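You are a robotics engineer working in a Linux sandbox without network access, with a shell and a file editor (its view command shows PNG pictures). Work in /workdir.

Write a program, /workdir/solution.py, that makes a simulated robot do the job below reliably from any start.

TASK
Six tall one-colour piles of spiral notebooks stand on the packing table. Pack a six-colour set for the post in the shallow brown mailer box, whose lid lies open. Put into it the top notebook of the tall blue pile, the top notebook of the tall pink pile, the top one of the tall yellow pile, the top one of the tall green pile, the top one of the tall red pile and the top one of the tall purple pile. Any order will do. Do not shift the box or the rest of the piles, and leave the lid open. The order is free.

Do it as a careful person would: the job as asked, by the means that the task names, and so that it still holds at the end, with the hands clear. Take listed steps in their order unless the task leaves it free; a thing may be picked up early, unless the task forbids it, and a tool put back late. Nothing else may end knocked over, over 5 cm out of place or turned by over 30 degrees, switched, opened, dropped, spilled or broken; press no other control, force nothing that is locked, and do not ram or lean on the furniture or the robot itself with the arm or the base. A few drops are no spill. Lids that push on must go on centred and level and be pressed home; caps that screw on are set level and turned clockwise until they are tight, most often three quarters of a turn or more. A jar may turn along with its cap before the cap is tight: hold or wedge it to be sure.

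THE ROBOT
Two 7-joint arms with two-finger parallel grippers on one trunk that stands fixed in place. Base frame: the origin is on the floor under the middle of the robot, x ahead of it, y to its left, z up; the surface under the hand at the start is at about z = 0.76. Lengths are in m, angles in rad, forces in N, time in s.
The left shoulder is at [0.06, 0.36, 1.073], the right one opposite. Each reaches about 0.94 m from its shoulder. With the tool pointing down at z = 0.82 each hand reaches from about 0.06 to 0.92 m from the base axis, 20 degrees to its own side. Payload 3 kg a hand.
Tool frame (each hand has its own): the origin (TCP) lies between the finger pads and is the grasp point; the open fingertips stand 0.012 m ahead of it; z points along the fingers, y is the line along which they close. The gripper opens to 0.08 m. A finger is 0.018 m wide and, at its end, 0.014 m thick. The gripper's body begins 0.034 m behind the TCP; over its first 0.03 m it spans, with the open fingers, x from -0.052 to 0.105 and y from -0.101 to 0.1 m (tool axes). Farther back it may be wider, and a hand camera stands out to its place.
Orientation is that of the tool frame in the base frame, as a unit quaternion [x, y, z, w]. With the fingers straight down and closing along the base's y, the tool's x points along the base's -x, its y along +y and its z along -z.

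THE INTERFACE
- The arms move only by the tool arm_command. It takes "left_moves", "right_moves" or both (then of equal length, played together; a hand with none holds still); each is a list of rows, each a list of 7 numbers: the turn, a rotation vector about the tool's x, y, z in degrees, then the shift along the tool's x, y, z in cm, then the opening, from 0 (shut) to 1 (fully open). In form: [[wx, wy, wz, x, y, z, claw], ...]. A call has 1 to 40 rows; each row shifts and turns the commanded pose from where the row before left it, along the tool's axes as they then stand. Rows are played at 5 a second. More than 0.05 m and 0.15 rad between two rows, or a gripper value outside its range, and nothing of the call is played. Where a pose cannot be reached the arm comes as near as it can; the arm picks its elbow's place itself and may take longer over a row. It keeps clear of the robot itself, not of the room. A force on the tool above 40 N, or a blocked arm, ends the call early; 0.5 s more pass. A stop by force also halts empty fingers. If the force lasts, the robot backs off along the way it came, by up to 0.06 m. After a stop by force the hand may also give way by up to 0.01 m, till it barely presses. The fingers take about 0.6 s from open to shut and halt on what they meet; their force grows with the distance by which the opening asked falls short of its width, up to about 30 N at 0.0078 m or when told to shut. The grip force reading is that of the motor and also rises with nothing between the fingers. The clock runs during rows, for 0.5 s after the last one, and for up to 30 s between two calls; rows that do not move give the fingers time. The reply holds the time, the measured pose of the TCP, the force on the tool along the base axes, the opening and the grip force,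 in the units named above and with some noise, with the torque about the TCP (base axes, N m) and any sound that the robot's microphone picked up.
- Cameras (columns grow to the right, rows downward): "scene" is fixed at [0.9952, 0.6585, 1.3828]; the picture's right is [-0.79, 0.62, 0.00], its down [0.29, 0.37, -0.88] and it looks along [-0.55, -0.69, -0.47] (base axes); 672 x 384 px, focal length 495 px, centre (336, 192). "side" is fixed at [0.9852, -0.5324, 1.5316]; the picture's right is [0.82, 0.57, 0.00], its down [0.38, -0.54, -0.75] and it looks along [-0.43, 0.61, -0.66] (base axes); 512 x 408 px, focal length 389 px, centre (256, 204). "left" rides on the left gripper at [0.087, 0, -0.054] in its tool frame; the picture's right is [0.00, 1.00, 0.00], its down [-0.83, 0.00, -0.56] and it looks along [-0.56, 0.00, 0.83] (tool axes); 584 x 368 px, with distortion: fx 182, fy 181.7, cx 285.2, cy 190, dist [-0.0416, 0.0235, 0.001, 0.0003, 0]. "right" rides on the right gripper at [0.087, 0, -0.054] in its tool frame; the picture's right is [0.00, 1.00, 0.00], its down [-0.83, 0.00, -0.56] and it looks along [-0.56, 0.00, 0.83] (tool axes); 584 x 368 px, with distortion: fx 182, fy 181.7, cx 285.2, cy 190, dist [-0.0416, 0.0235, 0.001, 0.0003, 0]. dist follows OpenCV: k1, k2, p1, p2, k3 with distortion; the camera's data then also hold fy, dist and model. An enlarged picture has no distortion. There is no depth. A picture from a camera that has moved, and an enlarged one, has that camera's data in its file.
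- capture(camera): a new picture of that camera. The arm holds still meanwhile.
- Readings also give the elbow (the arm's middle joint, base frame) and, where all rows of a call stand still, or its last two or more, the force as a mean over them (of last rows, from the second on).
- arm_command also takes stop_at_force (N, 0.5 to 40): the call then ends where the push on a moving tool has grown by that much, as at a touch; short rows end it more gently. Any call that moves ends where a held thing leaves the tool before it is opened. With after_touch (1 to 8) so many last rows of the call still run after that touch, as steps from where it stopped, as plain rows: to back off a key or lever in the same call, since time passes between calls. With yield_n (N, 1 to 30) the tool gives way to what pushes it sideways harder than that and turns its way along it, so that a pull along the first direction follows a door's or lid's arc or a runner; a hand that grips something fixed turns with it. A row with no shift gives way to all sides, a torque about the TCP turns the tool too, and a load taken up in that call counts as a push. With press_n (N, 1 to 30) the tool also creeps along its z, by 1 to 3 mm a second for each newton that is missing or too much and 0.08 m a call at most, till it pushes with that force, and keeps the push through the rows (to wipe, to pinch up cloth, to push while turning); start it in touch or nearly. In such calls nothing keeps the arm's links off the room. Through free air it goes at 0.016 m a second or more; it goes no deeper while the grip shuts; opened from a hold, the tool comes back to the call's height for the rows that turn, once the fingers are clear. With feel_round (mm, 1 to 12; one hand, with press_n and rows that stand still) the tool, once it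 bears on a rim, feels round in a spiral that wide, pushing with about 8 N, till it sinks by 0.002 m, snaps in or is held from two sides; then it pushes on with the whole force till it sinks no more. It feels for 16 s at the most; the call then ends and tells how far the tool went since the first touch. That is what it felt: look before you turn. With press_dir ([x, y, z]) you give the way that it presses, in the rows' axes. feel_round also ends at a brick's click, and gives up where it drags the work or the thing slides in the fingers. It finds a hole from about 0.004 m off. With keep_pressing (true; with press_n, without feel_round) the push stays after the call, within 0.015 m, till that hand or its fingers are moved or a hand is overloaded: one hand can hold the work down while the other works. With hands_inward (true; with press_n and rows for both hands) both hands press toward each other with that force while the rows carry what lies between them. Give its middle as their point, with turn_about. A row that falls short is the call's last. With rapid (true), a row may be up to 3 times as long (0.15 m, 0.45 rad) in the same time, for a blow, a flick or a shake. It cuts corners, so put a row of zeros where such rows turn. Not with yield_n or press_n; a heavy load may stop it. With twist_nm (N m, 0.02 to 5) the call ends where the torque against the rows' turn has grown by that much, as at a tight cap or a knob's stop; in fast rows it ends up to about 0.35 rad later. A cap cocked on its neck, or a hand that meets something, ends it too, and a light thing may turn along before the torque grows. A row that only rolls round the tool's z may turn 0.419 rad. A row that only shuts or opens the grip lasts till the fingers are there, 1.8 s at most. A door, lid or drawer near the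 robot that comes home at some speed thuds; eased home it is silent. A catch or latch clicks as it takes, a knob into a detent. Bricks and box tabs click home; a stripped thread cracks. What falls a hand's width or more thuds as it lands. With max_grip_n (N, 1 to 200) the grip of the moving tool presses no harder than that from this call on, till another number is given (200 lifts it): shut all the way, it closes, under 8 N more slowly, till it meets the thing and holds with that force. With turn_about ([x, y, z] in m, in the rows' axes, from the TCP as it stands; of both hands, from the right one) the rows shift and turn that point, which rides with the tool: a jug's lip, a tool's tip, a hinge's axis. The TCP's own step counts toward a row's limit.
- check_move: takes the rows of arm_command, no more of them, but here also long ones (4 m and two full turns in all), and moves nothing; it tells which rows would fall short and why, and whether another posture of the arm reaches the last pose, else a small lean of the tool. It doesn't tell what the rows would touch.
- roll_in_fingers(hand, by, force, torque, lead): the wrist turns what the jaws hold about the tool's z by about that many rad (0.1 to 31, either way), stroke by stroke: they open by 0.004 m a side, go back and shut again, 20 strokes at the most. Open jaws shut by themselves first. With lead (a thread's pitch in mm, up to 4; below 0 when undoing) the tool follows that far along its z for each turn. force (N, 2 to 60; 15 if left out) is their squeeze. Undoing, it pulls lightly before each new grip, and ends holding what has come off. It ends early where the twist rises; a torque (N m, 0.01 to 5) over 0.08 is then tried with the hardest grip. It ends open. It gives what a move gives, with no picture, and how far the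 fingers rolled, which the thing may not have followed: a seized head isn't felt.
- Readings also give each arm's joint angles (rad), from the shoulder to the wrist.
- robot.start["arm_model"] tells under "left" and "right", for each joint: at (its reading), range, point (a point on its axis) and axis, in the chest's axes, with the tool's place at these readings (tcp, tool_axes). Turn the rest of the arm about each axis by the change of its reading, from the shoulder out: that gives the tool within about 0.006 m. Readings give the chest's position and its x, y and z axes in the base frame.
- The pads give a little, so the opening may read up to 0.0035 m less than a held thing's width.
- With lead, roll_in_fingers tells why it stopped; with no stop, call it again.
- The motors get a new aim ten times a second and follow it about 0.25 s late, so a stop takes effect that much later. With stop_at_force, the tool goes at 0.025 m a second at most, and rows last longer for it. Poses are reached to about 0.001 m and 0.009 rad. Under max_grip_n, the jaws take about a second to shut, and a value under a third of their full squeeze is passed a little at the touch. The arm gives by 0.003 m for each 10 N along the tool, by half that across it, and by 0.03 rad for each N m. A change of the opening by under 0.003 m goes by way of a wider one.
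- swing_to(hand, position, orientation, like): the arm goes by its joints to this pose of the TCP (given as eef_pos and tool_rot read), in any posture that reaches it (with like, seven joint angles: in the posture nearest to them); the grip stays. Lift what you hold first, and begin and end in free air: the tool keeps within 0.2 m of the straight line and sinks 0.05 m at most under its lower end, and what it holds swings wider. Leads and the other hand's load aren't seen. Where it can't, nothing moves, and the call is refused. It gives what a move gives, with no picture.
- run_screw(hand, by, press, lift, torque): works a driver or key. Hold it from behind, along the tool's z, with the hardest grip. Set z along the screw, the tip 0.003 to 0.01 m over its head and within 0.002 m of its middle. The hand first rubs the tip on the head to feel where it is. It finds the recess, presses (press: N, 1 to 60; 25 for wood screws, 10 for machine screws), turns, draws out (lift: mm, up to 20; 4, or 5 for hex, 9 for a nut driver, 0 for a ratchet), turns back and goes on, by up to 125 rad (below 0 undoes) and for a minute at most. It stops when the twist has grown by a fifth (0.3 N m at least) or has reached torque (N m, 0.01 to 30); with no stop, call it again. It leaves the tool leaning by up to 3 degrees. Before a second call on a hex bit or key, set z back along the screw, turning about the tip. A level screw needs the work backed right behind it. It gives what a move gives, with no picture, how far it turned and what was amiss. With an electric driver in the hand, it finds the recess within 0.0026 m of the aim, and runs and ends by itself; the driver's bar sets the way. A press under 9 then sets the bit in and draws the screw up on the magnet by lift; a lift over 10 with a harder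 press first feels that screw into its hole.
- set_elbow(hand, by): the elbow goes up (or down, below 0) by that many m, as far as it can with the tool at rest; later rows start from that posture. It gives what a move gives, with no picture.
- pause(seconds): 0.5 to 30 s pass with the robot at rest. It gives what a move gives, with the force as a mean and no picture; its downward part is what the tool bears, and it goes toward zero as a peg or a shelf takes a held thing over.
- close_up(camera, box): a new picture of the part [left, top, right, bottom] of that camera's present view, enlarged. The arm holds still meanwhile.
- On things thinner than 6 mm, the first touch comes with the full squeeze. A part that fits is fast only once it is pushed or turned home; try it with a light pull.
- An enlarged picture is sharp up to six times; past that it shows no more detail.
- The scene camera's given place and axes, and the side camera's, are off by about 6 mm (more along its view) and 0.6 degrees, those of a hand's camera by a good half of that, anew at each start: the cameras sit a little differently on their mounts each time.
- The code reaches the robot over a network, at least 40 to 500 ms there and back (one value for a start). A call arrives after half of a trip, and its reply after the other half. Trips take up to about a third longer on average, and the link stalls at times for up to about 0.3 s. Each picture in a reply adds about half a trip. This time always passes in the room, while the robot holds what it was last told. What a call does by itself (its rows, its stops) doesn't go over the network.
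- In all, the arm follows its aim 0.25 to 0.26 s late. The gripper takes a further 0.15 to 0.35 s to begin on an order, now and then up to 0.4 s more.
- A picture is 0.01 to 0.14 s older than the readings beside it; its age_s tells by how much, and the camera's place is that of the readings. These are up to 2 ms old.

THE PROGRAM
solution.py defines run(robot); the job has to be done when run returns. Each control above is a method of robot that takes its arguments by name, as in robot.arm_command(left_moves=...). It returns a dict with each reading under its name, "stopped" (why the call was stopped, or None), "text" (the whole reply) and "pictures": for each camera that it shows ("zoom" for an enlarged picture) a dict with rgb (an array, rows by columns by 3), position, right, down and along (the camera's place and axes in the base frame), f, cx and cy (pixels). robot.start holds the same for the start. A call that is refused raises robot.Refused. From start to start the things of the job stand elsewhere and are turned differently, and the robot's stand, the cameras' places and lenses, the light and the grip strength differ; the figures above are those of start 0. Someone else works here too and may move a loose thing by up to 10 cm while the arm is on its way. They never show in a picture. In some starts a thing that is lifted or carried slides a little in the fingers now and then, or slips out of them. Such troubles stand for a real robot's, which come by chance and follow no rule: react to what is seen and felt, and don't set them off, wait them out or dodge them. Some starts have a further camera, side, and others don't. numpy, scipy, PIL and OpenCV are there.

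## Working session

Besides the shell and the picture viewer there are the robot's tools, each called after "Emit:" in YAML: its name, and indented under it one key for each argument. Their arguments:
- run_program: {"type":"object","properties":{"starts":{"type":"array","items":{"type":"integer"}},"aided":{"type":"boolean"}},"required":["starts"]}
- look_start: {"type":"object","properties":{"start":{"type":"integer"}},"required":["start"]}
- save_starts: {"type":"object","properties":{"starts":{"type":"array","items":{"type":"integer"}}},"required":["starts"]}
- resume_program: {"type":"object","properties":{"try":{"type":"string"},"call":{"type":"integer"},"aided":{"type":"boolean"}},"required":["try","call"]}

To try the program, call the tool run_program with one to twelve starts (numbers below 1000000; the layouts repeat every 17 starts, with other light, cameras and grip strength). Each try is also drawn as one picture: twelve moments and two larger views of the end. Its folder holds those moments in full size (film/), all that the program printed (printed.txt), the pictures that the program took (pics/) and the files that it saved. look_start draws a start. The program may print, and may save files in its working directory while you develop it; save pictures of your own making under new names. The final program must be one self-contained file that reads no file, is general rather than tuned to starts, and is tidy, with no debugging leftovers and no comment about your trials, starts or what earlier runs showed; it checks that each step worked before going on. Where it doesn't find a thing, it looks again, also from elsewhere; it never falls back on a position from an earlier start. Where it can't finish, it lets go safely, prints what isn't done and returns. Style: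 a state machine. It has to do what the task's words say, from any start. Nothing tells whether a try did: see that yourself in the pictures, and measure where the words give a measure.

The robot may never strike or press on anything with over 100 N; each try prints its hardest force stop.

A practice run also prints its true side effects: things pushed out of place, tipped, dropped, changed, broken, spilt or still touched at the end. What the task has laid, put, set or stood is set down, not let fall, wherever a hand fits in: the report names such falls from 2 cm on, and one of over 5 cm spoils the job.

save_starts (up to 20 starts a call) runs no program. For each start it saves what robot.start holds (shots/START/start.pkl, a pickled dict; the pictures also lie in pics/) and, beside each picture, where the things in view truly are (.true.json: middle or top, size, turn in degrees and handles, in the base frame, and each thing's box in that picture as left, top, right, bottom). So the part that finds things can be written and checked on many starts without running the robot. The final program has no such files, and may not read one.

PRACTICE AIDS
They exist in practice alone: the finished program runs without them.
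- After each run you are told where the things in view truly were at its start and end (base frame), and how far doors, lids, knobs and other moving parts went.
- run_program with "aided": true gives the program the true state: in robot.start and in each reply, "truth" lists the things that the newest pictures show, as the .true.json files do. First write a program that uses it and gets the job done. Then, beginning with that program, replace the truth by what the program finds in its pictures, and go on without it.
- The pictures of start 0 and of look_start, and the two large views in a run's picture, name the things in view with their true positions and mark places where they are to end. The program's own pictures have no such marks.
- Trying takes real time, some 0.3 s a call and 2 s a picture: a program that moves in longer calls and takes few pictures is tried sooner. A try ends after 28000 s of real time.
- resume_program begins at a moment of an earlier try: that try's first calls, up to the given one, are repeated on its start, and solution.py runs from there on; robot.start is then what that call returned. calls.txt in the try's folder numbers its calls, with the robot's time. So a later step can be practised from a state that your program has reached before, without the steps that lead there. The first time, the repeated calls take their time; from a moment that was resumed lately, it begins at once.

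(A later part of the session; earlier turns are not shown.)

```bash
cd /workdir && ls -la . src src_v1 exp && cat build.sh devwrap.py && wc -l src/*.py
```

```text
.:
total 176
drwxr-xr-x 11 agent agent  4096 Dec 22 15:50 .
drwxr-xr-x 22 root  root   4096 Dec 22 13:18 ..
drwxr-xr-x  2 agent agent  4096 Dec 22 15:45 __pycache__
-rw-r--r--  1 agent agent  1069 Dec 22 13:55 an1.py
-rw-r--r--  1 agent agent   174 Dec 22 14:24 build.sh
-rw-r--r--  1 agent agent   466 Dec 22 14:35 dev.py
-rw-r--r--  1 agent agent  2799 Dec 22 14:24 devwrap.py
drwxr-xr-x  2 agent agent  4096 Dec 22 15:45 exp
-rw-r--r--  1 agent agent   957 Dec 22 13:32 kin1.py
-rw-r--r--  1 agent agent    40 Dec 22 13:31 last.sh
-rw-r--r--  1 agent agent  1916 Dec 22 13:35 mock.py
-rw-r--r--  1 agent agent   836 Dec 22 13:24 mont.py
drwxr-xr-x  2 agent agent  4096 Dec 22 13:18 pics
-rw-r--r--  1 agent agent   157 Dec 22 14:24 pr.sh
drwxr-xr-x 42 agent agent  4096 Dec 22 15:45 runs
-rw-r--r--  1 agent agent  1279 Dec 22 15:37 scene.py
drwxr-xr-x 19 agent agent  4096 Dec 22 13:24 shots
-rw-r--r--  1 agent agent   325 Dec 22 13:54 showrec.py
-rw-r--r--  1 agent agent 46024 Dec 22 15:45 solution.py
drwxr-xr-x  2 agent agent  4096 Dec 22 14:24 src
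drwxr-xr-x  2 agent agent  4096 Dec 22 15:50 src_v1
drwxr-xr-x  3 agent agent  4096 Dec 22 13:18 start0
-rw-r--r--  1 agent agent   164 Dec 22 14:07 t1.py
-rw-r--r--  1 agent agent  1504 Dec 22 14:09 t2.py
-rw-r--r--  1 agent agent   602 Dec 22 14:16 t3.py
-rw-r--r--  1 agent agent   908 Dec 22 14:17 t4.py
-rw-r--r--  1 agent agent   271 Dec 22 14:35 t5.py
-rw-r--r--  1 agent agent   701 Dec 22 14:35 t6.py
-rw-r--r--  1 agent agent  3073 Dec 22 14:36 t7.py
-rw-r--r--  1 agent agent   944 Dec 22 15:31 t8.py
-rw-r--r--  1 agent agent  1198 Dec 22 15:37 t9.py
drwxr-xr-x  2 agent agent  4096 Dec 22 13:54 v
-rw-r--r--  1 agent agent    98 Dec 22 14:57 xb.sh

exp:
total 88
drwxr-xr-x  2 agent agent  4096 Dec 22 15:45 .
drwxr-xr-x 11 agent agent  4096 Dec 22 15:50 ..
-rw-r--r--  1 agent agent  4665 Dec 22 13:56 base.py
-rw-r--r--  1 agent agent  1919 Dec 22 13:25 e1.py
-rw-r--r--  1 agent agent  2467 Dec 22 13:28 e2.py
-rw-r--r--  1 agent agent 12204 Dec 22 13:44 e3.py
-rw-r--r--  1 agent agent  2578 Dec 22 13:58 e4.py
-rw-r--r--  1 agent agent  5953 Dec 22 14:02 e5.py
-rw-r--r--  1 agent agent  1380 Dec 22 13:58 head.py
-rw-r--r--  1 agent agent  2225 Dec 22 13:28 lib.py
-rw-r--r--  1 agent agent  1571 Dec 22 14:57 model.py
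-rw-r--r--  1 agent agent  1053 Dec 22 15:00 r1.py
-rw-r--r--  1 agent agent   582 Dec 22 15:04 r2.py
-rw-r--r--  1 agent agent  1208 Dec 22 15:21 r3.py
-rw-r--r--  1 agent agent  1036 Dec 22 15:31 r4.py
-rw-r--r--  1 agent agent  1908 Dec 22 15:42 r5.py
-rw-r--r--  1 agent agent  2037 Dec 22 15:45 r6.py
-rw-r--r--  1 agent agent  1072 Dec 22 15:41 rhead.py

src:
total 68
drwxr-xr-x  2 agent agent  4096 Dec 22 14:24 .
drwxr-xr-x 11 agent agent  4096 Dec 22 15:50 ..
-rw-r--r--  1 agent agent  3697 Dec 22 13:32 10_geometry.py
-rw-r--r--  1 agent agent  4913 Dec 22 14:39 20_camera.py
-rw-r--r--  1 agent agent  6226 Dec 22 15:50 30_books.py
-rw-r--r--  1 agent agent  5121 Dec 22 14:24 40_box.py
-rw-r--r--  1 agent agent  8844 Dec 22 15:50 50_arm.py
-rw-r--r--  1 agent agent  6060 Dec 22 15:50 60_ways.py
-rw-r--r--  1 agent agent 11110 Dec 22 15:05 70_job.py

src_v1:
total 64
drwxr-xr-x  2 agent agent  4096 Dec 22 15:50 .
drwxr-xr-x 11 agent agent  4096 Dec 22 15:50 ..
-rw-r--r--  1 agent agent  3697 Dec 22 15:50 10_geometry.py
-rw-r--r--  1 agent agent  4913 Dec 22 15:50 20_camera.py
-rw-r--r--  1 agent agent  4604 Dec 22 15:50 30_books.py
-rw-r--r--  1 agent agent  5121 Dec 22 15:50 40_box.py
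-rw-r--r--  1 agent agent  8343 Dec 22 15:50 50_arm.py
-rw-r--r--  1 agent agent  3556 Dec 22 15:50 60_ways.py
-rw-r--r--  1 agent agent 11110 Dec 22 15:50 70_job.py
# sh build.sh [dev]
if [ "$1" = dev ]; then cat src/*.py devwrap.py > solution.py; else cat src/*.py | grep -v '^ *NOTE(' > solution.py; fi
python3 -m py_compile solution.py


import pickle as _pk
np.set_printoptions(precision=1,suppress=True,linewidth=200)
_T={'truth':[],'rec':[],'t':0,'state':'','all':{}}
def _near(name,p,tr=None):
    return min([t for t in (tr or _T['truth']) if t['name']==name],key=lambda t:np.linalg.norm(np.array(t['centre'])-p),default=None)
def NOTE(kind,tag,*a):
    s=''
    try:
        if kind in('pile','cover'):
            t=_near('spiral notebook',a[0][:3],list(_T['all'].values()) if kind=='pile' else None)
            s='%s err %s ang %s score %.2f'%(np.round(1000*a[0][:3]),t and 1000*(a[0][:3]-t['centre']-[0,0.0047,0.004]),np.degrees(a[0][3:]),a[1])
        elif kind=='box':
            t=_T.get('box'); s='%s err %s score %.2f'%(a[0]*[1000,1000,57.3],t and np.array([*1000*(a[0][:2]-t['centre'][:2]),(np.degrees(a[0][2])-t['yaw']+180)%360-180]),a[1])
        elif kind=='mount': s=str(a[0] is not None and 1000*a[0]); _T['rec'].append(('middle',tag,a[1],None))
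        elif kind=='hand':
            arm=a[0]; p,R=arm.pose(); w=arm.read('grip_width'); h=level(a[1].cover[3]) if len(a)>1 else unit(R[:,2]*[1,1,0])
            n=R[:,1]*np.sign(R[:,1]@(h+UP)); ridge=p-n*(w/2-0.0005)+R[:,2]*PAD_HEEL
            t=_near('spiral notebook',ridge+h*0.03); b=_T.get('box'); s='w %.1f'%(1000*w)
            if t:
                al=np.radians(t['tilt']); ax=h*np.cos(al)-UP*np.sin(al); nn=h*np.sin(al)+UP*np.cos(al); c=np.array(t['centre'])
                s+=' tilt %2d b %5.1f foot %5.1f box %s'%(t['tilt'],1000*(0.0625+(ridge-c)@ax),87+1000*(b['centre']-(c+ax*0.0625-nn*0.004))@h,b['centre'][:2])
        else: s=' '.join(str(np.round(x,3).tolist()) if not isinstance(x,str) and x is not None else str(x) for x in a)
    except Exception as e: s=repr(e)
    print('#%4.0f'%_T['t'],kind,tag,s)
class _Spy:
    def __init__(s,r): s._r=r; s.Refused=r.Refused; s.start={k:v for k,v in r.start.items() if k!='truth'}; s._see(r.start)
    def _see(s,rep):
        _T['t']=rep.get('time_s',_T['t']); _T['truth']=rep.get('truth',[]); _T['box']=_near('mailer box',0) or _T.get('box')
        for t in _T['truth']: _T['all'][(t['name'],tuple(t['centre']))]=t
    def __getattr__(s,n):
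        def f(**k):
            try: rep=getattr(s._r,n)(**k)
            except s.Refused as e: print('# refused',n,str(e)[:150]); raise
            s._see(rep)
            for c,p in rep.get('pictures',{}).items():
                import sys as _s
                fr=_s._getframe()
                while fr.f_back and fr.f_back.f_code.co_name!='run': fr=fr.f_back
                _T['rec'].append((fr.f_code.co_name,k.get('camera'),dict(p),_T['truth']))
            return {k:v for k,v in rep.items() if k!='truth'}
        return f
_run=run
def run(robot):
    try: _run(_Spy(robot))
    finally: _pk.dump(_T['rec'],open('rec.pkl','wb')); print(' '*3000)
   91 src/10_geometry.py
   98 src/20_camera.py
  128 src/30_books.py
  102 src/40_box.py
  173 src/50_arm.py
  112 src/60_ways.py
  254 src/70_job.py
  958 total
```

```bash
cd /workdir && cat src/0*.py src/10_geometry.py src/20_camera.py
```

```text
import itertools

import cv2
import numpy as np
from scipy.optimize import least_squares
from scipy.spatial.transform import Rotation

UP = np.array([0.0, 0.0, 1.0])
HANDS = ("left", "right")


def unit(v):
    return np.asarray(v, float) / np.linalg.norm(v)


def level(angle):
    """The horizontal unit vector with this heading."""
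    return np.array([np.cos(angle), np.sin(angle), 0.0])


def turn(rotvec):
    return cv2.Rodrigues(np.asarray(rotvec, float))[0]


def turn_of(matrix):
    return Rotation.from_matrix(matrix).as_rotvec()


def pitched(heading, pitch, side):
    """Tool axes with the fingers along the heading, pitched down, one over the other.

    side is +1 with the hand camera on the left of the heading and -1 on its right.
    """
    z = level(heading) * np.cos(pitch) - UP * np.sin(pitch)
    x = side * level(heading + np.pi / 2)
    return np.column_stack([x, np.cross(z, x), z])


class Kinematics:
    """One arm's joints; every method works on a whole batch of postures at once."""

    def __init__(self, model, chest_position, chest_axes):
        chest = np.array(chest_axes).T
        self.zero = np.array(model["at"])
        self.low, self.high = np.array(model["range"]).T
        self.points = np.array(model["point"] + [model["tcp"]]) @ chest.T + chest_position
        self.axes = np.array([unit(a) for a in model["axis"]]) @ chest.T
        self.tool = chest @ np.array(model["tool_axes"]).T
        self.cross = np.array([np.cross(np.eye(3), a) for a in self.axes])
        self.shoulder = self.points[0]

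    def forward(self, q):
        """The joints' points with the TCP last, the joints' axes and the tool's axes."""
        change = np.atleast_2d(q) - self.zero
        frame = np.tile(np.eye(3), (len(change), 1, 1))
        points, axes = [np.tile(self.points[0], (len(change), 1))], []
        for j, k in enumerate(self.cross):
            axes.append(frame @ self.axes[j])
            angle = change[:, j, None, None]
            frame = frame @ (np.eye(3) + np.sin(angle) * k + (1 - np.cos(angle)) * (k @ k))
            points.append(points[-1] + frame @ (self.points[j + 1] - self.points[j]))
        return np.stack(points, 1), np.stack(axes, 1), frame @ self.tool

    @staticmethod
    def jacobian(points, axes):
        """Rows: shift of the TCP, then its turn as the shift at the end of a 0.3 m lever."""
        shift = np.cross(axes, points[:, 7:] - points[:, :7])
        return np.concatenate([shift, 0.3 * axes], 2).transpose(0, 2, 1)

    def solve(self, q, position, axes, rounds):
        """From each posture, the nearest one that has this tool pose, and whether it does."""
        q = np.array(q, float, ndmin=2)
        for _ in range(rounds + 1):
            points, joint_axes, tool = self.forward(q)
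            miss = np.hstack([position - points[:, 7], 0.3 * turn_of(axes @ tool.transpose(0, 2, 1))])
            size = np.linalg.norm(miss, axis=1)
            if size.max() < 2e-4:
                break
            jac = self.jacobian(points, joint_axes)
            normal = jac @ jac.transpose(0, 2, 1) + (1e-5 + 0.3 * size**2)[:, None, None] * np.eye(6)
            step = jac.transpose(0, 2, 1) @ np.linalg.solve(normal, miss[..., None])
            q = np.clip(q + step[..., 0], self.low, self.high)
        return q, size < 1.5e-3

    def postures(self, position, axes):
        """A spread of the postures that have this tool pose."""
        seeds = np.random.default_rng(0).uniform(self.low, self.high, (160, 7))
        seeds[:, :3] *= 0.5
        q, reached = self.solve(seeds, position, axes, 50)
        q = q[reached]
        return q[np.unique(np.round(q / 0.15), axis=0, return_index=True)[1]]


LENS = np.array([0.087, 0.0, -0.054])
LENS_AXES = np.array([[0.0, 1.0, 0.0], [-0.827, 0.0, -0.5622], [-0.5622, 0.0, 0.827]]).T


class View:
    """A picture with its camera. mount is the camera's error, a turn and a shift in its own axes."""

    def __init__(self, picture, mount, jaws=0.08):
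        self.jaws = jaws
        self.rgb = np.ascontiguousarray(picture["rgb"])
        self.size = np.array(self.rgb.shape[1::-1])
        self.focal = np.array([picture["f"], picture.get("fy", picture["f"])])
        self.centre = np.array([picture["cx"], picture["cy"]]) - 0.5
        self.dist = np.array(picture.get("dist", np.zeros(5)), float)
        axes = np.column_stack([picture[name] for name in ("right", "down", "along")])
        self.given = np.array(picture["position"]), Rotation.from_matrix(axes).as_matrix()
        self.remount(mount)

    def remount(self, mount):
        position, axes = self.given
        self.eye, self.axes = position + axes @ mount[3:], axes @ turn(mount[:3])

    def project(self, points):
        """The pixels of these points, and which of them lie in the picture."""
        local = (points - self.eye) @ self.axes
        depth = np.maximum(local[..., 2], 0.01)
        x, y = local[..., 0] / depth, local[..., 1] / depth
        k1, k2, p1, p2, k3 = self.dist
        r2 = np.minimum(x * x + y * y, 6.0)
        gain = 1 + r2 * (k1 + r2 * (k2 + r2 * k3)) + 2 * (p1 * y + p2 * x)
        u = (x * gain + p2 * r2) * self.focal[0] + self.centre[0]
        v = (y * gain + p1 * r2) * self.focal[1] + self.centre[1]
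        seen = (depth > 0.01) & (u > 2) & (v > 2) & (u < self.size[0] - 3) & (v < self.size[1] - 3)
        if self.jaws is not None:
            seen &= ~self.behind_fingers(x, y)
        return np.stack([u, v], -1), seen

    def behind_fingers(self, x, y):
        across = abs(x) - 5.0 * self.jaws
        return (y > 0.78) | ((y > 0.3) & (across > 0.6 * y - 0.38) & (across > -0.1) & (across < 1.4 * y - 0.18))

    def local_rays(self, pixels):
        flat = (np.array(pixels, float, ndmin=2) - self.centre) / self.focal
        rounds = (cv2.TERM_CRITERIA_COUNT, 20, 0)
        flat = cv2.undistortPointsIter(flat[:, None], np.eye(3), self.dist, None, None, rounds)[:, 0]
        rays = np.column_stack([flat, np.ones(len(flat))])
        return rays / np.linalg.norm(rays, axis=1, keepdims=True)

    def sample(self, image, points):
        """What an image of this view's size holds at a table of points, and which are in view."""
        pixels, seen = self.project(points)
        return cv2.remap(image, pixels.astype(np.float32), None, cv2.INTER_LINEAR), seen


def plan_grid(middle, half, cell):
    """A level square of points round the middle: rows run along x, columns along y."""
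    steps = np.arange(-half, half + cell / 2, cell)
    return middle + np.stack(np.meshgrid(steps, steps, [0.0], indexing="ij"), -1)[:, :, 0]


def find_mount(views, middle, half=0.21, cell=0.0005):
    """The hand camera's error that makes the rays to the same spots meet; None if unsure."""
    sift = cv2.SIFT_create(2500, contrastThreshold=0.015, enable_precise_upscale=True)
    grid = plan_grid(middle, half, cell)
    spots = []
    for view in views:
        plan, seen = view.sample(cv2.cvtColor(view.rgb, cv2.COLOR_RGB2GRAY), grid)
        keys, marks = sift.detectAndCompute(plan, cv2.erode(seen.astype(np.uint8), np.ones((15, 15))))
        if len(keys) > 20:
            points = grid[0, 0] + cell * np.array([(key.pt[1], key.pt[0], 0) for key in keys])
            rays = (points - view.eye) @ view.axes
            spots.append((view, rays / np.linalg.norm(rays, axis=1, keepdims=True), marks))

    def skew(a, rays_a, b, rays_b):
        rays_a, rays_b, base = rays_a @ a.axes.T, rays_b @ b.axes.T, b.eye - a.eye
        normal_a, normal_b = np.cross(base, rays_a), np.cross(base, rays_b)
        return a.focal[0] * (normal_a * rays_b).sum(1) / np.sqrt((normal_a**2 + normal_b**2).sum(1))

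    pairs = []
    for (a, rays_a, marks_a), (b, rays_b, marks_b) in itertools.combinations(spots, 2):
        matches = cv2.BFMatcher().knnMatch(marks_a, marks_b, k=2)
        index = np.array([(m.queryIdx, m.trainIdx) for m, n in matches if m.distance < 0.8 * n.distance])
        if len(index):
            rays_a, rays_b = rays_a[index[:, 0]], rays_b[index[:, 1]]
            keep = (abs(skew(a, rays_a, b, rays_b)) < 25) & (np.linalg.norm(rays_a - rays_b, axis=1) > 0.02)
            pairs.append((a, rays_a[keep], b, rays_b[keep]))

    def misses(mount):
        for view in views:
            view.remount(mount)
        return np.concatenate([skew(*pair) for pair in pairs] + [mount * [60, 60, 60, 120, 120, 120]])

    mount = np.zeros(6)
    for scale in (4.0, 1.0, 0.3):
        mount = least_squares(misses, mount, loss="cauchy", f_scale=scale, x_scale=0.003).x
    return mount if (abs(misses(mount)) < 0.4).sum() > 60 else Nonecat: 'src/0*.py': No such file or directory
```

```bash
cd /workdir && cat src/30_books.py src/40_box.py
```

```text
TABLE = 0.76
BOOK_LENGTH, BOOK_WIDTH, BOOK_THICKNESS = 0.125, 0.082, 0.008
COVER_WIDTH, COIL_RADIUS = 0.0726, 0.006
HUES = {"blue": (192, 220), "pink": (313, 346), "yellow": (42, 68),
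        "green": (125, 160), "red": (347, 370), "purple": (265, 311)}


def tint(view, colour):
    """For each pixel, from 0 to 1, how surely it has this cover's colour."""
    hue, saturation, value = cv2.split(cv2.cvtColor(view.rgb.astype(np.float32) / 255, cv2.COLOR_RGB2HSV))
    low, high = HUES[colour]
    pale = 0.5 if colour == "yellow" else 0.3
    sure = np.clip((saturation - pale) / 0.18, 0, 1) * np.clip((value - 0.12) / 0.1, 0, 1)
    return cv2.GaussianBlur(sure * ((hue - low) % 360 < high - low), (0, 0), 0.7)


def climb(score, start, spread, rounds=14, crowd=200):
    """A random search for the peak of a score that takes a whole batch of guesses."""
    rng = np.random.default_rng(0)
    best, scatter = np.array(start, float), np.diag(np.square(spread))
    for _ in range(rounds):
        steps = rng.multivariate_normal(0 * best, scatter, crowd)
        good = steps[np.argsort(-score(best + steps))[: crowd // 10]]
        best, scatter = best + good.mean(0), 0.25 * scatter + 0.75 * good.T @ good / len(good)
    return best, float(score(best[None])[0])


def placed(points, poses):
    """Points of a thing at each of its poses: x, y, z, heading and, if given, pitch and roll."""
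    angles = np.zeros((len(poses), 3))
    angles[:, : poses.shape[1] - 3] = poses[:, 3:]
    return poses[:, None, :3] + points @ Rotation.from_euler("ZYX", angles).as_matrix().transpose(0, 2, 1)


def cover_outline(out):
    """Points this far outside the cover's near end, its two sides and its far end."""
    run, one = np.linspace(-0.94, 0.94, 12), np.ones(12)
    x, y = BOOK_LENGTH / 2, COVER_WIDTH / 2
    sides = [(-(x + out) * one, y * run), (x * run, (y + out) * one),
             (x * run, -(y + out) * one), ((x + out) * one, y * run)]
    return np.vstack([np.column_stack([a, b, 0 * one]) for a, b in sides])


def cover_score(views, colour, margins):
    """Scores cover poses by the colour inside the outline and its lack just outside."""
    tints = [tint(view, colour) for view in views]
    edge = np.where(cover_outline(0)[:, 0] < -0.04, 3.0, 1.0)
    edge /= edge.sum() * len(margins)
    points = np.vstack([cover_outline(sign * m) for sign in (-1, 1) for m in margins] + [cover_outline(-0.018)])
    weights = np.concatenate([sign * edge for sign in (1, -1) for _ in margins] + [np.full(48, 0.7 / 48)])

    def score(poses):
        world = placed(points, poses)
        total, count = 0, 0
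        for view, image in zip(views, tints):
            values, seen = view.sample(image, world)
            total = total + ((2 * values - 1) * seen) @ weights
            count = count + seen @ abs(weights)
        return total / np.maximum(count, 1.8 * abs(weights).sum())

    return score


def cover_guesses(views, colour, heights):
    """Level cover poses at these heights on the rays to the largest patches of this colour."""
    guesses = []
    for view in views:
        _, _, stats, middles = cv2.connectedComponentsWithStats(
            cv2.erode((tint(view, colour) > 0.5).astype(np.uint8), np.ones((3, 3))))
        for blob in np.argsort(-stats[1:, 4])[:6] + 1:
            ray = view.axes @ view.local_rays(middles[blob])[0]
            if stats[blob, 4] > 25 and ray[2] < -0.2:
                guesses += [(*(view.eye + ray * (z - view.eye[2]) / ray[2]), heading)
                            for z in heights for heading in (-0.8, 0, 0.8, 1.57)]
    return np.array(guesses).reshape(-1, 4)


def best_cover(score, guesses, spread, rounds, crowd):
    """The highest peak of the score near the three best guesses that lie apart."""
    found = [(None, 0.0)]
    if len(guesses):
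        guesses = guesses[np.argsort(-score(guesses))]
    while len(guesses) and len(found) < 4:
        found.append(climb(score, np.pad(guesses[0], (0, len(spread) - 4)), spread, rounds, crowd))
        guesses = guesses[np.linalg.norm(guesses[:, :3] - guesses[0, :3], axis=1) > 0.04]
    return max(found, key=lambda f: f[1])


def find_pile(views, colour):
    """The pose of the top cover of the tall pile of this colour, and its score."""
    low, high = TABLE + 0.09, TABLE + 0.27
    fit = cover_score(views, colour, (0.003, 0.008))
    return best_cover(lambda poses: fit(poses) - 20 * abs(poses[:, 2] - np.clip(poses[:, 2], low, high)),
                      cover_guesses(views, colour, np.arange(low, high, 0.008)), (0.012, 0.012, 0.012, 0.25), 9, 150)


def find_stray(views, earlier, colour):
    """The pose of a cover of this colour that the earlier views do not show there, and its score."""
    now, before = (cover_score(some, colour, (0.003, 0.008)) for some in (views, earlier))
    return best_cover(lambda poses: now(poses) - np.maximum(before(poses), 0) - 20 * np.maximum(TABLE - poses[:, 2], 0),
                      cover_guesses(views, colour, TABLE + np.arange(0.008, 0.2, 0.01)),
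                      (0.012, 0.012, 0.012, 0.4, 0.3, 0.3), 20, 400)


def fit_cover(views, colour, pose):
    """The exact pose, with pitch and roll, of a cover that lies about there, and its score."""
    start = np.pad(pose, (0, 6 - len(pose)))

    def score(margins):
        fit = cover_score(views, colour, margins)
        return lambda poses: fit(poses) - 3 * ((poses - start)[:, 4:] ** 2).sum(1)

    pose, _ = climb(score((0.002, 0.005, 0.01)), start, (0.01, 0.008, 0.008, 0.1, 0.003, 0.003), 10, 400)
    return climb(score((0.0005, 0.0015, 0.003)), pose, (0.002, 0.002, 0.002, 0.02, 0.02, 0.03), 20)


def end_for_end(cover):
    """The same cover with the opposite heading."""
    return cover * (1, 1, 1, 1, -1, -1) + (0, 0, 0, np.pi, 0, 0)


def coil_stripes(views, cover):
    """How striped the cover's right edge is, as the turns of a coil make it."""
    strip = np.stack(np.meshgrid(np.arange(-0.05, 0.05, 0.0005), -COVER_WIDTH / 2 + np.arange(-0.008, 0.003, 0.001), 0.0), -1)
    points = placed(strip.reshape(-1, 3), cover[None]).reshape(len(strip), -1, 3)
    return sum(abs(np.diff(view.sample(np.log(view.rgb + np.float32(25)), points)[0], axis=1)).mean() for view in views)


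BOX_HALF = np.array([0.13, 0.09])
BOX_WALL = 0.003
RIM = TABLE + 0.064
LID_RISE = 0.045


def edge_field(rgb, blur):
    """Each pixel's edge, as a vector with twice its normal's angle and a length below one."""
    light = np.log(cv2.GaussianBlur(rgb.astype(np.float32), (0, 0), blur) + 25)
    mixed = cv2.transform(light, np.array([[0.33, 0.33, 0.33], [2.0, -2.0, 0.0], [0.5, 0.5, -1.0]]))
    du, dv = (cv2.Scharr(mixed, cv2.CV_32F, *order, scale=blur / 32) for order in ((1, 0), (0, 1)))
    field = np.dstack([(du * du - dv * dv).sum(2), (2 * du * dv).sum(2)])
    strength = np.sqrt(np.linalg.norm(field, axis=2, keepdims=True))
    return field / (strength * (strength + 0.04) + 1e-9)


def box_edges():
    """Points on the edges of box and lid, their directions, and the side they show to."""
    x, y = BOX_HALF
    lines = []
    for s in (1, -1):
        lines += [((-x, s * y, RIM), (x, s * y, RIM), (0, 0, 1)),
                  ((s * x, -y, RIM), (s * x, y, RIM), (0, 0, 1)),
                  ((-x, s * y, TABLE), (x, s * y, TABLE), (0, s, -0.1)),
                  ((-x, s * y, TABLE), (-x, s * y, RIM), (0, s, -0.1)),
                  ((x, s * y, TABLE), (x, s * y, RIM), (0.7, 0.7 * s, 0)),
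                  ((-x, s * y, RIM), (-2.5 * x, s * y, RIM + 0.75 * LID_RISE), (0, 0, 1))]
    lines.append(((x, -y, TABLE), (x, y, TABLE), (1, 0, -0.1)))
    rows = []
    for a, b, side in np.array(lines):
        count = round(np.linalg.norm(b - a) / 0.016)
        rows += [(a + (b - a) * (k + 0.5) / count, unit(b - a), side) for k in range(count)]
    return np.array(rows).transpose(1, 0, 2)


def box_score(views, reach):
    """Scores box poses (x, y, heading away from the lid) by the edges within reach pixels."""
    fields = [cv2.GaussianBlur(edge_field(view.rgb, 0.8), (0, 0), reach) for view in views]
    points, directions, sides = box_edges()

    def score(poses):
        poses = np.insert(poses, 2, 0.0, axis=1)
        world, ahead = placed(points, poses), placed(points + 0.002 * directions, poses)
        facing = placed(points + sides, poses) - world
        total, count = 0, 0
        for view, field in zip(views, fields):
            values, seen = view.sample(field, world)
            seen &= (facing * (view.eye - world)).sum(2) > 0
            du, dv = np.moveaxis(view.project(ahead)[0] - view.project(world)[0], 2, 0)
            along = (values[..., 0] * (dv * dv - du * du) - values[..., 1] * 2 * du * dv) / (du * du + dv * dv + 1e-9)
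            total, count = total + (along * seen).sum(1), count + seen.sum(1)
        return total / (count + 10 * len(views))

    return score


def rim_guesses(views, middle, half):
    """Box poses near the middle whose rim would lie on edges in a plan at the rim's height."""
    cell = 0.004
    grid = plan_grid(np.array([*middle, RIM]), half + 0.16, cell)
    field = np.zeros((*grid.shape[:2], 2), np.float32)
    for view in views:
        plan, seen = view.sample(cv2.GaussianBlur(view.rgb, (0, 0), 0.7), grid)
        field += edge_field(plan, 1.0) * cv2.erode(seen.astype(np.uint8), np.ones((5, 5)))[..., None]
    centre = (len(grid) - 1) / 2
    long, short = np.round(BOX_HALF / cell).astype(int)
    near = (np.linalg.norm(grid[..., :2] - middle, axis=2) < half).astype(np.uint8)
    found = []
    for heading in np.radians(np.arange(0, 180, 2.0)):
        spin = cv2.getRotationMatrix2D((centre, centre), -np.degrees(heading), 1.0)
        along = field @ np.float32([np.cos(2 * heading), -np.sin(2 * heading)])
        along = cv2.warpAffine(along, spin, along.shape)
        walls, ends = cv2.blur(along, (1, 2 * long + 1)), cv2.blur(-along, (2 * short + 1, 1))
        parts = [np.roll(walls, s * short, 1) for s in (1, -1)] + [np.roll(ends, s * long, 0) for s in (1, -1)]
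        _, value, _, peak = cv2.minMaxLoc(np.sqrt(np.maximum(parts, 0.01)).sum(0), near)
        column, row = cv2.invertAffineTransform(spin) @ (*peak, 1)
        found.append((value, *(grid[0, 0, :2] + cell * np.array([row, column])), heading))
    found = np.array(sorted(found, reverse=True))[:, 1:]
    return np.vstack([found, found + (0, 0, np.pi)])


def fit_box(views, pose):
    """The exact pose of a box that stands about there, and its score."""
    pose, _ = climb(box_score(views, 2.5), pose, (0.006, 0.006, 0.03), 5, 80)
    return climb(box_score(views, 0.6), pose, (0.0015, 0.0015, 0.008), 7, 60)


def find_box(views, middle, half, last=None):
    """The best box pose near the middle and its score; with last, one that is headed like it."""
    guesses = rim_guesses(views, middle, half)
    found = []
    if last is not None:
        guesses[:, 2] = last[2] + (guesses[:, 2] - last[2] + np.pi) % (2 * np.pi) - np.pi
        guesses = guesses[abs(guesses[:, 2] - last[2]) < 0.8]
        found.append(fit_box(views, last))
    guesses = guesses[np.argsort(-box_score(views, 2.0)(guesses))]
    while len(guesses) and len(found) < 3:
        found.append(fit_box(views, guesses[0]))
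        guesses = guesses[np.linalg.norm((guesses - guesses[0]) * (1, 1, 0.1), axis=1) > 0.02]
    return max(found, key=lambda f: f[1])
```

```bash
cd /workdir && cat src/50_arm.py src/60_ways.py
```

```text
OPEN = 0.08
HAND_BALLS = np.array([(0, y, -0.048, 0.014) for y in np.linspace(-0.088, 0.088, 9)]
                      + [(0, y, -0.08, 0.034) for y in np.linspace(-0.07, 0.07, 4)]
                      + [(-0.035, 0, -0.062, 0.02), (0.091, 0, -0.063, 0.02)])
ARM_RADII = np.array([0.09, 0.08, 0.08, 0.065, 0.06, 0.06, 0.065, 0.06])


class Setback(Exception):
    """A step did not work out."""


def along(way, step, swivel):
    """Closely spaced poses that lead from the way's first pose through all its others."""
    poses = []
    for (here, axes), (there, goal) in zip(way, way[1:]):
        rotvec = turn_of(axes.T @ goal)
        count = int(max(np.linalg.norm(there - here) / step, np.linalg.norm(rotvec) / swivel) * 0.9999) + 1
        poses += [(here + (there - here) * k, axes @ turn(rotvec * k)) for k in np.arange(1, count + 1) / count]
    return poses


def shifted(pose, by):
    return pose[0] + by, pose[1]


def look_pose(eye, target, heading):
    """The tool pose whose camera looks from eye at target, the picture's foot toward the heading."""
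    along = unit(np.subtract(target, eye))
    right = unit(np.cross(level(heading), along))
    axes = np.column_stack([right, np.cross(along, right), along]) @ LENS_AXES.T
    return eye - axes @ LENS, axes


def arm_balls(points, axes, tool):
    """Centres of the balls that fill an arm from its elbow to its flange, for each posture."""
    elbow, wrist, tcp, z = points[:, 3], points[:, 4], points[:, 7], tool[:, :, 2]
    return np.stack([elbow, (2 * elbow + wrist) / 3, (elbow + 2 * wrist) / 3, wrist, wrist + 0.06 * axes[:, 5],
                     wrist - 0.06 * axes[:, 5], tcp - 0.21 * z, tcp - 0.13 * z], 1)


def hand_balls(way, balls=HAND_BALLS):
    """Centres and radii of the balls that fill the hand at all poses of a way."""
    return np.vstack([position + balls[:, :3] @ axes.T for position, axes in way]), np.tile(balls[:, 3], len(way))


def clearance(centres, radii, blocks):
    """The least gap between each set of balls and the blocks (middle, heading, half sizes, top)."""
    gaps = []
    for middle, heading, half, top in blocks:
        offset = centres[..., :2] - middle[:2]
        outside = np.stack([abs(offset @ level(heading)[:2]) - half[0],
                            abs(offset @ level(heading + np.pi / 2)[:2]) - half[1], centres[..., 2] - top], -1)
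        distance = np.linalg.norm(np.maximum(outside, 0), axis=-1) + np.minimum(outside.max(-1), 0)
        gaps.append((distance - radii).min(-1))
    return np.min(gaps, 0)


class Arm:
    """One arm with its gripper and camera. aim is the pose that it was last told to take."""

    def __init__(self, robot, name):
        self.robot, self.name, self.reply = robot, name, robot.start
        self.outward = 1 if name == "left" else -1
        self.kin = Kinematics(robot.start["arm_model"][name], robot.start["chest position"], robot.start["chest axes"])
        self.aim, self.opening = self.pose(), OPEN
        self.mount, self.calibrated, self.parked = np.zeros(6), False, False

    def read(self, key):
        return np.array(self.reply[f"{self.name}_{key}"])

    def pose(self):
        return self.read("eef_pos"), Rotation.from_quat(self.read("tool_rot")).as_matrix()

    def holding(self):
        return self.opening == 0 and 0.004 < self.read("grip_width") < 0.016

    def body(self):
        """Points that fill the whole arm as it stands."""
        points, axes, tool = self.kin.forward(self.read("joint angles"))
        shoulder = self.kin.shoulder
        return np.vstack([arm_balls(points, axes, tool)[0], points[0, 7] - 0.04 * tool[0, :, 2],
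                          (shoulder + points[0, 3]) / 2, shoulder, shoulder - 0.15 * UP, shoulder - 0.3 * UP])

    def drawn_in(self, pose):
        """The pose, shifted toward the shoulder as far as the arm needs to reach it with ease."""
        reach = pose[0] - 0.21 * pose[1][:, 2] - self.kin.shoulder
        out = reach * (1, 1, 0)
        return shifted(pose, -unit(out) * max(0, np.linalg.norm(out) - np.sqrt(0.71**2 - reach[2] ** 2)))

    def move(self, poses, width=None, **options):
        """Takes these poses, a row each, while the jaws go to the width; tells whether nothing stopped it."""
        widths = np.linspace(self.opening, self.opening if width is None else width, len(poses) + 1)[1:]
        rows = [[*np.degrees(turn_of(a[1].T @ b[1])), *(100 * (b[0] - a[0]) @ a[1]), min(w / OPEN, 1)]
                for a, b, w in zip([self.aim] + poses, poses, widths)]
        self.aim, self.opening = poses[-1], widths[-1]
        for first in range(0, len(rows), 40):
            moves = {f"{self.name}_moves": np.array(rows[first:first + 40], float).tolist()}
            self.reply = self.robot.arm_command(**moves, **options)
            if self.reply["stopped"]:
                self.aim = self.pose()
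                return False
        return True

    def follow(self, way, step=0.025, swivel=0.1, **options):
        if not self.move(along([self.aim] + way, step, swivel), **options):
            raise Setback(self.reply["stopped"])

    def feel(self, way, force, step=0.005):
        """Follows the way slowly till the hand meets something, and tells whether it did."""
        return not self.move(along([self.aim] + way, step, 0.03), stop_at_force=force)

    def grip(self, width, rows=1):
        self.move([self.aim] * rows, width)

    def swing(self, pose, postures):
        quaternion = Rotation.from_matrix(pose[1]).as_quat()
        for posture in postures[:10]:
            try:
                self.reply = self.robot.swing_to(hand=self.name, position=pose[0].tolist(),
                                                 orientation=quaternion.tolist(), like=posture.tolist())
            except self.robot.Refused:
                continue
            self.aim, self.parked = pose, False
            if self.reply["stopped"]:
                self.aim = self.pose()
                raise Setback(self.reply["stopped"])
            return
        raise Setback(f"the {self.name} arm cannot get there")

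    def rate(self, way, blocks, other):
        """The postures from which the arm can follow this way, best first, and their costs."""
        q = first = self.kin.postures(*way[0])
        cost = np.zeros(len(q))
        for pose in way[:1] + along(way, 0.04, 0.2):
            if not len(q):
                break
            q, reached = self.kin.solve(q, *pose, 6)
            points, axes, tool = self.kin.forward(q)
            balls = arm_balls(points, axes, tool)
            ease = np.linalg.svd(self.kin.jacobian(points, axes), compute_uv=False)[:, -1]
            play = np.minimum(q - self.kin.low, self.kin.high - q).min(1)
            room = clearance(balls, ARM_RADII, blocks)
            apart = np.linalg.norm(balls[:, :, None] - other, axis=-1).min((1, 2)) - 0.18
            good = reached & (room > 0.005) & (apart > 0) & (points[:, 3, 2] > self.kin.shoulder[2])
            strain = (0.1 / (ease + 0.003) + 0.25 / (play + 0.05) + 60 * np.maximum(0.2 - play, 0)
                      + 0.05 / (abs(room) + 0.005) + 0.05 / (abs(apart) + 0.01))
            q, first, cost = q[good], first[good], np.maximum(cost, strain)[good]
        cost = cost + 0.3 * np.linalg.norm(first - self.read("joint angles"), axis=1)
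        return first[np.argsort(cost)], np.sort(cost)

    def swing_room(self, posture, blocks):
        """The least gap to the blocks that arm, hand and load leave on a swing to this posture."""
        points, axes, tool = self.kin.forward(np.linspace(self.read("joint angles"), posture, 20))
        balls = np.vstack([HAND_BALLS, (0, 0, 0.085 if self.holding() else -0.02, 0.055)])
        centres = points[:, 7:] + balls[:, :3] @ tool.transpose(0, 2, 1)
        return min(clearance(centres, balls[:, 3], blocks).min(),
                   clearance(arm_balls(points, axes, tool), ARM_RADII, blocks).min())

    def look(self, middle=None, half=0.0):
        """A view from the hand; enlarged to a level square round the middle, if that is given."""
        self.reply = self.robot.pause(seconds=0.5)
        if middle is None:
            picture = self.robot.capture(camera=self.name)["pictures"][self.name]
        else:
            whole = View(self.robot.start["pictures"][self.name], self.mount, OPEN)
            whole.eye, whole.axes = self.aim[0] + self.aim[1] @ LENS, self.aim[1] @ LENS_AXES
            pixels = whole.project(middle + half * np.array([level(a) for a in np.arange(0, 6.2, 0.4)]))[0]
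            low = np.clip(pixels.min(0), 0, whole.size - 40)
            high = np.clip(pixels.max(0), low + 40, whole.size)
            picture = self.robot.close_up(camera=self.name, box=[int(v) for v in (*low, *high)])["pictures"]["zoom"]
        return View(picture, self.mount, float(self.read("grip_width")))


PAD_HEEL, PAD_TIP = -0.005, 0.012
HOOK_PITCH, PINCH_PITCH, LAY_PITCH, ROLL_PITCH = np.radians([48, 30, 57, 104])
CRADLE, LOOSE_CRADLE = 0.058, 0.066
LAYER = 0.0105


def propping(foot, heading, side, slope, pitch, length, opening=OPEN):
    """The tool pose whose lower pad props a notebook with its heel, this length up from the foot."""
    heel = foot + length * (UP * np.sin(slope) - level(heading) * np.cos(slope))
    axes = pitched(heading, pitch, side)
    return heel + side * axes[:, 1] * (opening / 2 - 0.0005) - axes[:, 2] * PAD_HEEL, axes


class Hook:
    """Poses to hook a notebook's overhanging end, raise it, pinch it and lift it off.

    Along the fingers the notebook then measures span, of which length lies ahead of the pads' heel.
    """

    span, length, dangle, turns = BOOK_LENGTH, BOOK_LENGTH - 0.0055, 0.0, (0.0,)

    def __init__(self, cover, side):
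        self.side = side
        ahead = level(cover[3])
        end = placed(np.array([[-BOOK_LENGTH / 2, 0, -BOOK_THICKNESS]]), cover[None])[0, 0]

        def hooked(degrees, pitch):
            return propping(end + BOOK_LENGTH * ahead, cover[3], side, np.radians(degrees), pitch, BOOK_LENGTH - 0.007)

        under, raised = shifted(hooked(0, HOOK_PITCH), -0.005 * UP), hooked(13, PINCH_PITCH)
        self.looks = [shifted(under, 0.1 * UP + 0.01 * ahead), shifted(under, 0.025 * UP - 0.04 * ahead)]
        self.reach = [shifted(under, 0.008 * UP - 0.03 * ahead), shifted(under, -0.024 * ahead), under]
        self.tilt = [hooked(4, HOOK_PITCH), raised]
        self.lift = [shifted(raised, 0.03 * UP), (raised[0] + 0.14 * UP - 0.1 * ahead, under[1])]
        self.way = [shifted(under, 0.16 * UP - 0.06 * ahead)] + self.looks + self.reach + self.tilt + self.lift


class Scoop:
    """Poses to take up a notebook that lies flat on the table with its coil on the right.

    One fingertip rolls the coil, so that the opposite edge rises and the other finger gets under it.
    If the cover was underneath, it then dangles from the coil.
    """

    span, length, dangle, turns = BOOK_WIDTH, 0.062, 0.076, (np.pi / 2, -np.pi / 2)

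    def __init__(self, cover, side):
        self.side, heading = side, cover[3] - np.pi / 2
        ahead, axes = level(heading), pitched(heading, ROLL_PITCH, side)
        coil = np.array([*cover[:2], TABLE + COIL_RADIUS]) + (BOOK_WIDTH - COVER_WIDTH / 2 - COIL_RADIUS) * ahead
        on = coil - axes @ (0, side * (OPEN / 2 + 0.008), PAD_TIP + COIL_RADIUS), axes
        self.reach = [shifted(on, 0.08 * UP), shifted(on, 0.007 * UP), shifted(on, -0.006 * UP)]
        self.roll = [-0.0055 * UP, 0.012 * ahead - 0.0055 * UP]
        self.narrow = 0.007 * ahead + side * axes[:, 1] * (OPEN - CRADLE) / 2
        self.tilt = [propping(coil + 0.013 * ahead, heading, side, slope, np.pi / 2, 0.063, LOOSE_CRADLE)
                     for slope in np.radians([42, 53, 64])]
        self.lift = [shifted(self.tilt[-1], 0.27 * UP)]
        self.way = [shifted(on, 0.24 * UP)] + self.reach + self.tilt + self.lift


class Drag:
    """Poses to set the shut fingertips on a spot of a notebook and slide it along."""

    def __init__(self, spot, shift, heading, lean):
        axes = turn((0, -lean, 0)) @ pitched(heading, np.pi / 2, 1)
        on = spot - PAD_TIP * axes[:, 2], axes
        self.shift = shift
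        self.reach = [shifted(on, 0.07 * UP), shifted(on, 0.02 * UP), shifted(on, -0.015 * UP)]
        self.way = [shifted(on, 0.24 * UP), on, shifted(on, shift), shifted(on, shift + 0.24 * UP)]


class Lay:
    """Poses to stand a notebook on its foot in the box and let its held edge down.

    The notebooks lie across the box in two stacks. place is the box's end (+1 away from the lid)
    and the long wall that the stack lies against.
    """

    def __init__(self, arm, box, layers, grasp, place, swivel, steepest):
        self.place, self.choice = place, (place, swivel, steepest)
        across = box[2] + place[1] * np.pi / 2
        heading, side, length = across + swivel, grasp.side, grasp.length
        ahead = level(heading)
        middle = np.array([*box[:2], TABLE + BOX_WALL + layers[place[0]] * LAYER]) + 0.058 * place[0] * level(box[2])
        middle += (BOX_HALF[1] - BOX_WALL - 0.003 - BOOK_LENGTH / 2) * level(across)
        foot = middle + grasp.span / 2 * ahead
        self.cover = np.array([*(middle + BOOK_THICKNESS * UP), across])

        stand = propping(foot - 0.01 * ahead, heading, side, LAY_PITCH, LAY_PITCH, length, 0.009)
        self.down, self.touch = shifted(stand, -0.024 * stand[1][:, 2]), shifted(stand, 0.004 * stand[1][:, 2])
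        if grasp.dangle:
            # A dangling cover lands first, and an arc about its edge folds it back under the notebook.
            self.brush = shifted(stand, (grasp.dangle - 0.013) * UP - 0.058 * ahead)
            self.fold = [grasp.dangle * (np.sin(a) * ahead + (np.cos(a) - 1) * UP) for a in np.linspace(0.15, 0.9, 6)]
            self.down = shifted(self.brush, 0.026 * UP)
        self.over = shifted(self.down, (RIM + 0.015 - foot[2]) * UP)

        # The gripper's body has to stay over the rim, and the upper finger off the cover.
        for pitch in np.arange(steepest, 0, -0.01):
            heel = RIM + 0.004 - 0.029 * np.sin(pitch) + 0.055 * np.cos(pitch)
            slope = np.arcsin(min(max(heel - foot[2], 0.031) / length, 0.8))
            if pitch - slope < np.radians(69):
                break
        self.lower = [propping(foot, heading, side, a, b, length)
                      for a, b in np.linspace((np.radians(36), LAY_PITCH), (slope, pitch), 6)]
        gap = grasp.span + 0.005 + (PAD_TIP - PAD_HEEL) * np.cos(pitch) - length * np.cos(slope)
        self.out = shifted(self.lower[-1], -gap * ahead)
        self.away = [shifted(self.out, 0.06 * UP), shifted(self.over, 0.05 * UP)]
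        self.hover = arm.drawn_in((np.array([*box[:2], RIM + 0.28]) + 0.04 * stand[1][:, 0] - 0.02 * ahead, stand[1]))
        self.way = [self.hover, self.over, self.down, self.touch] + self.lower[::5] + [self.out] + self.away
```

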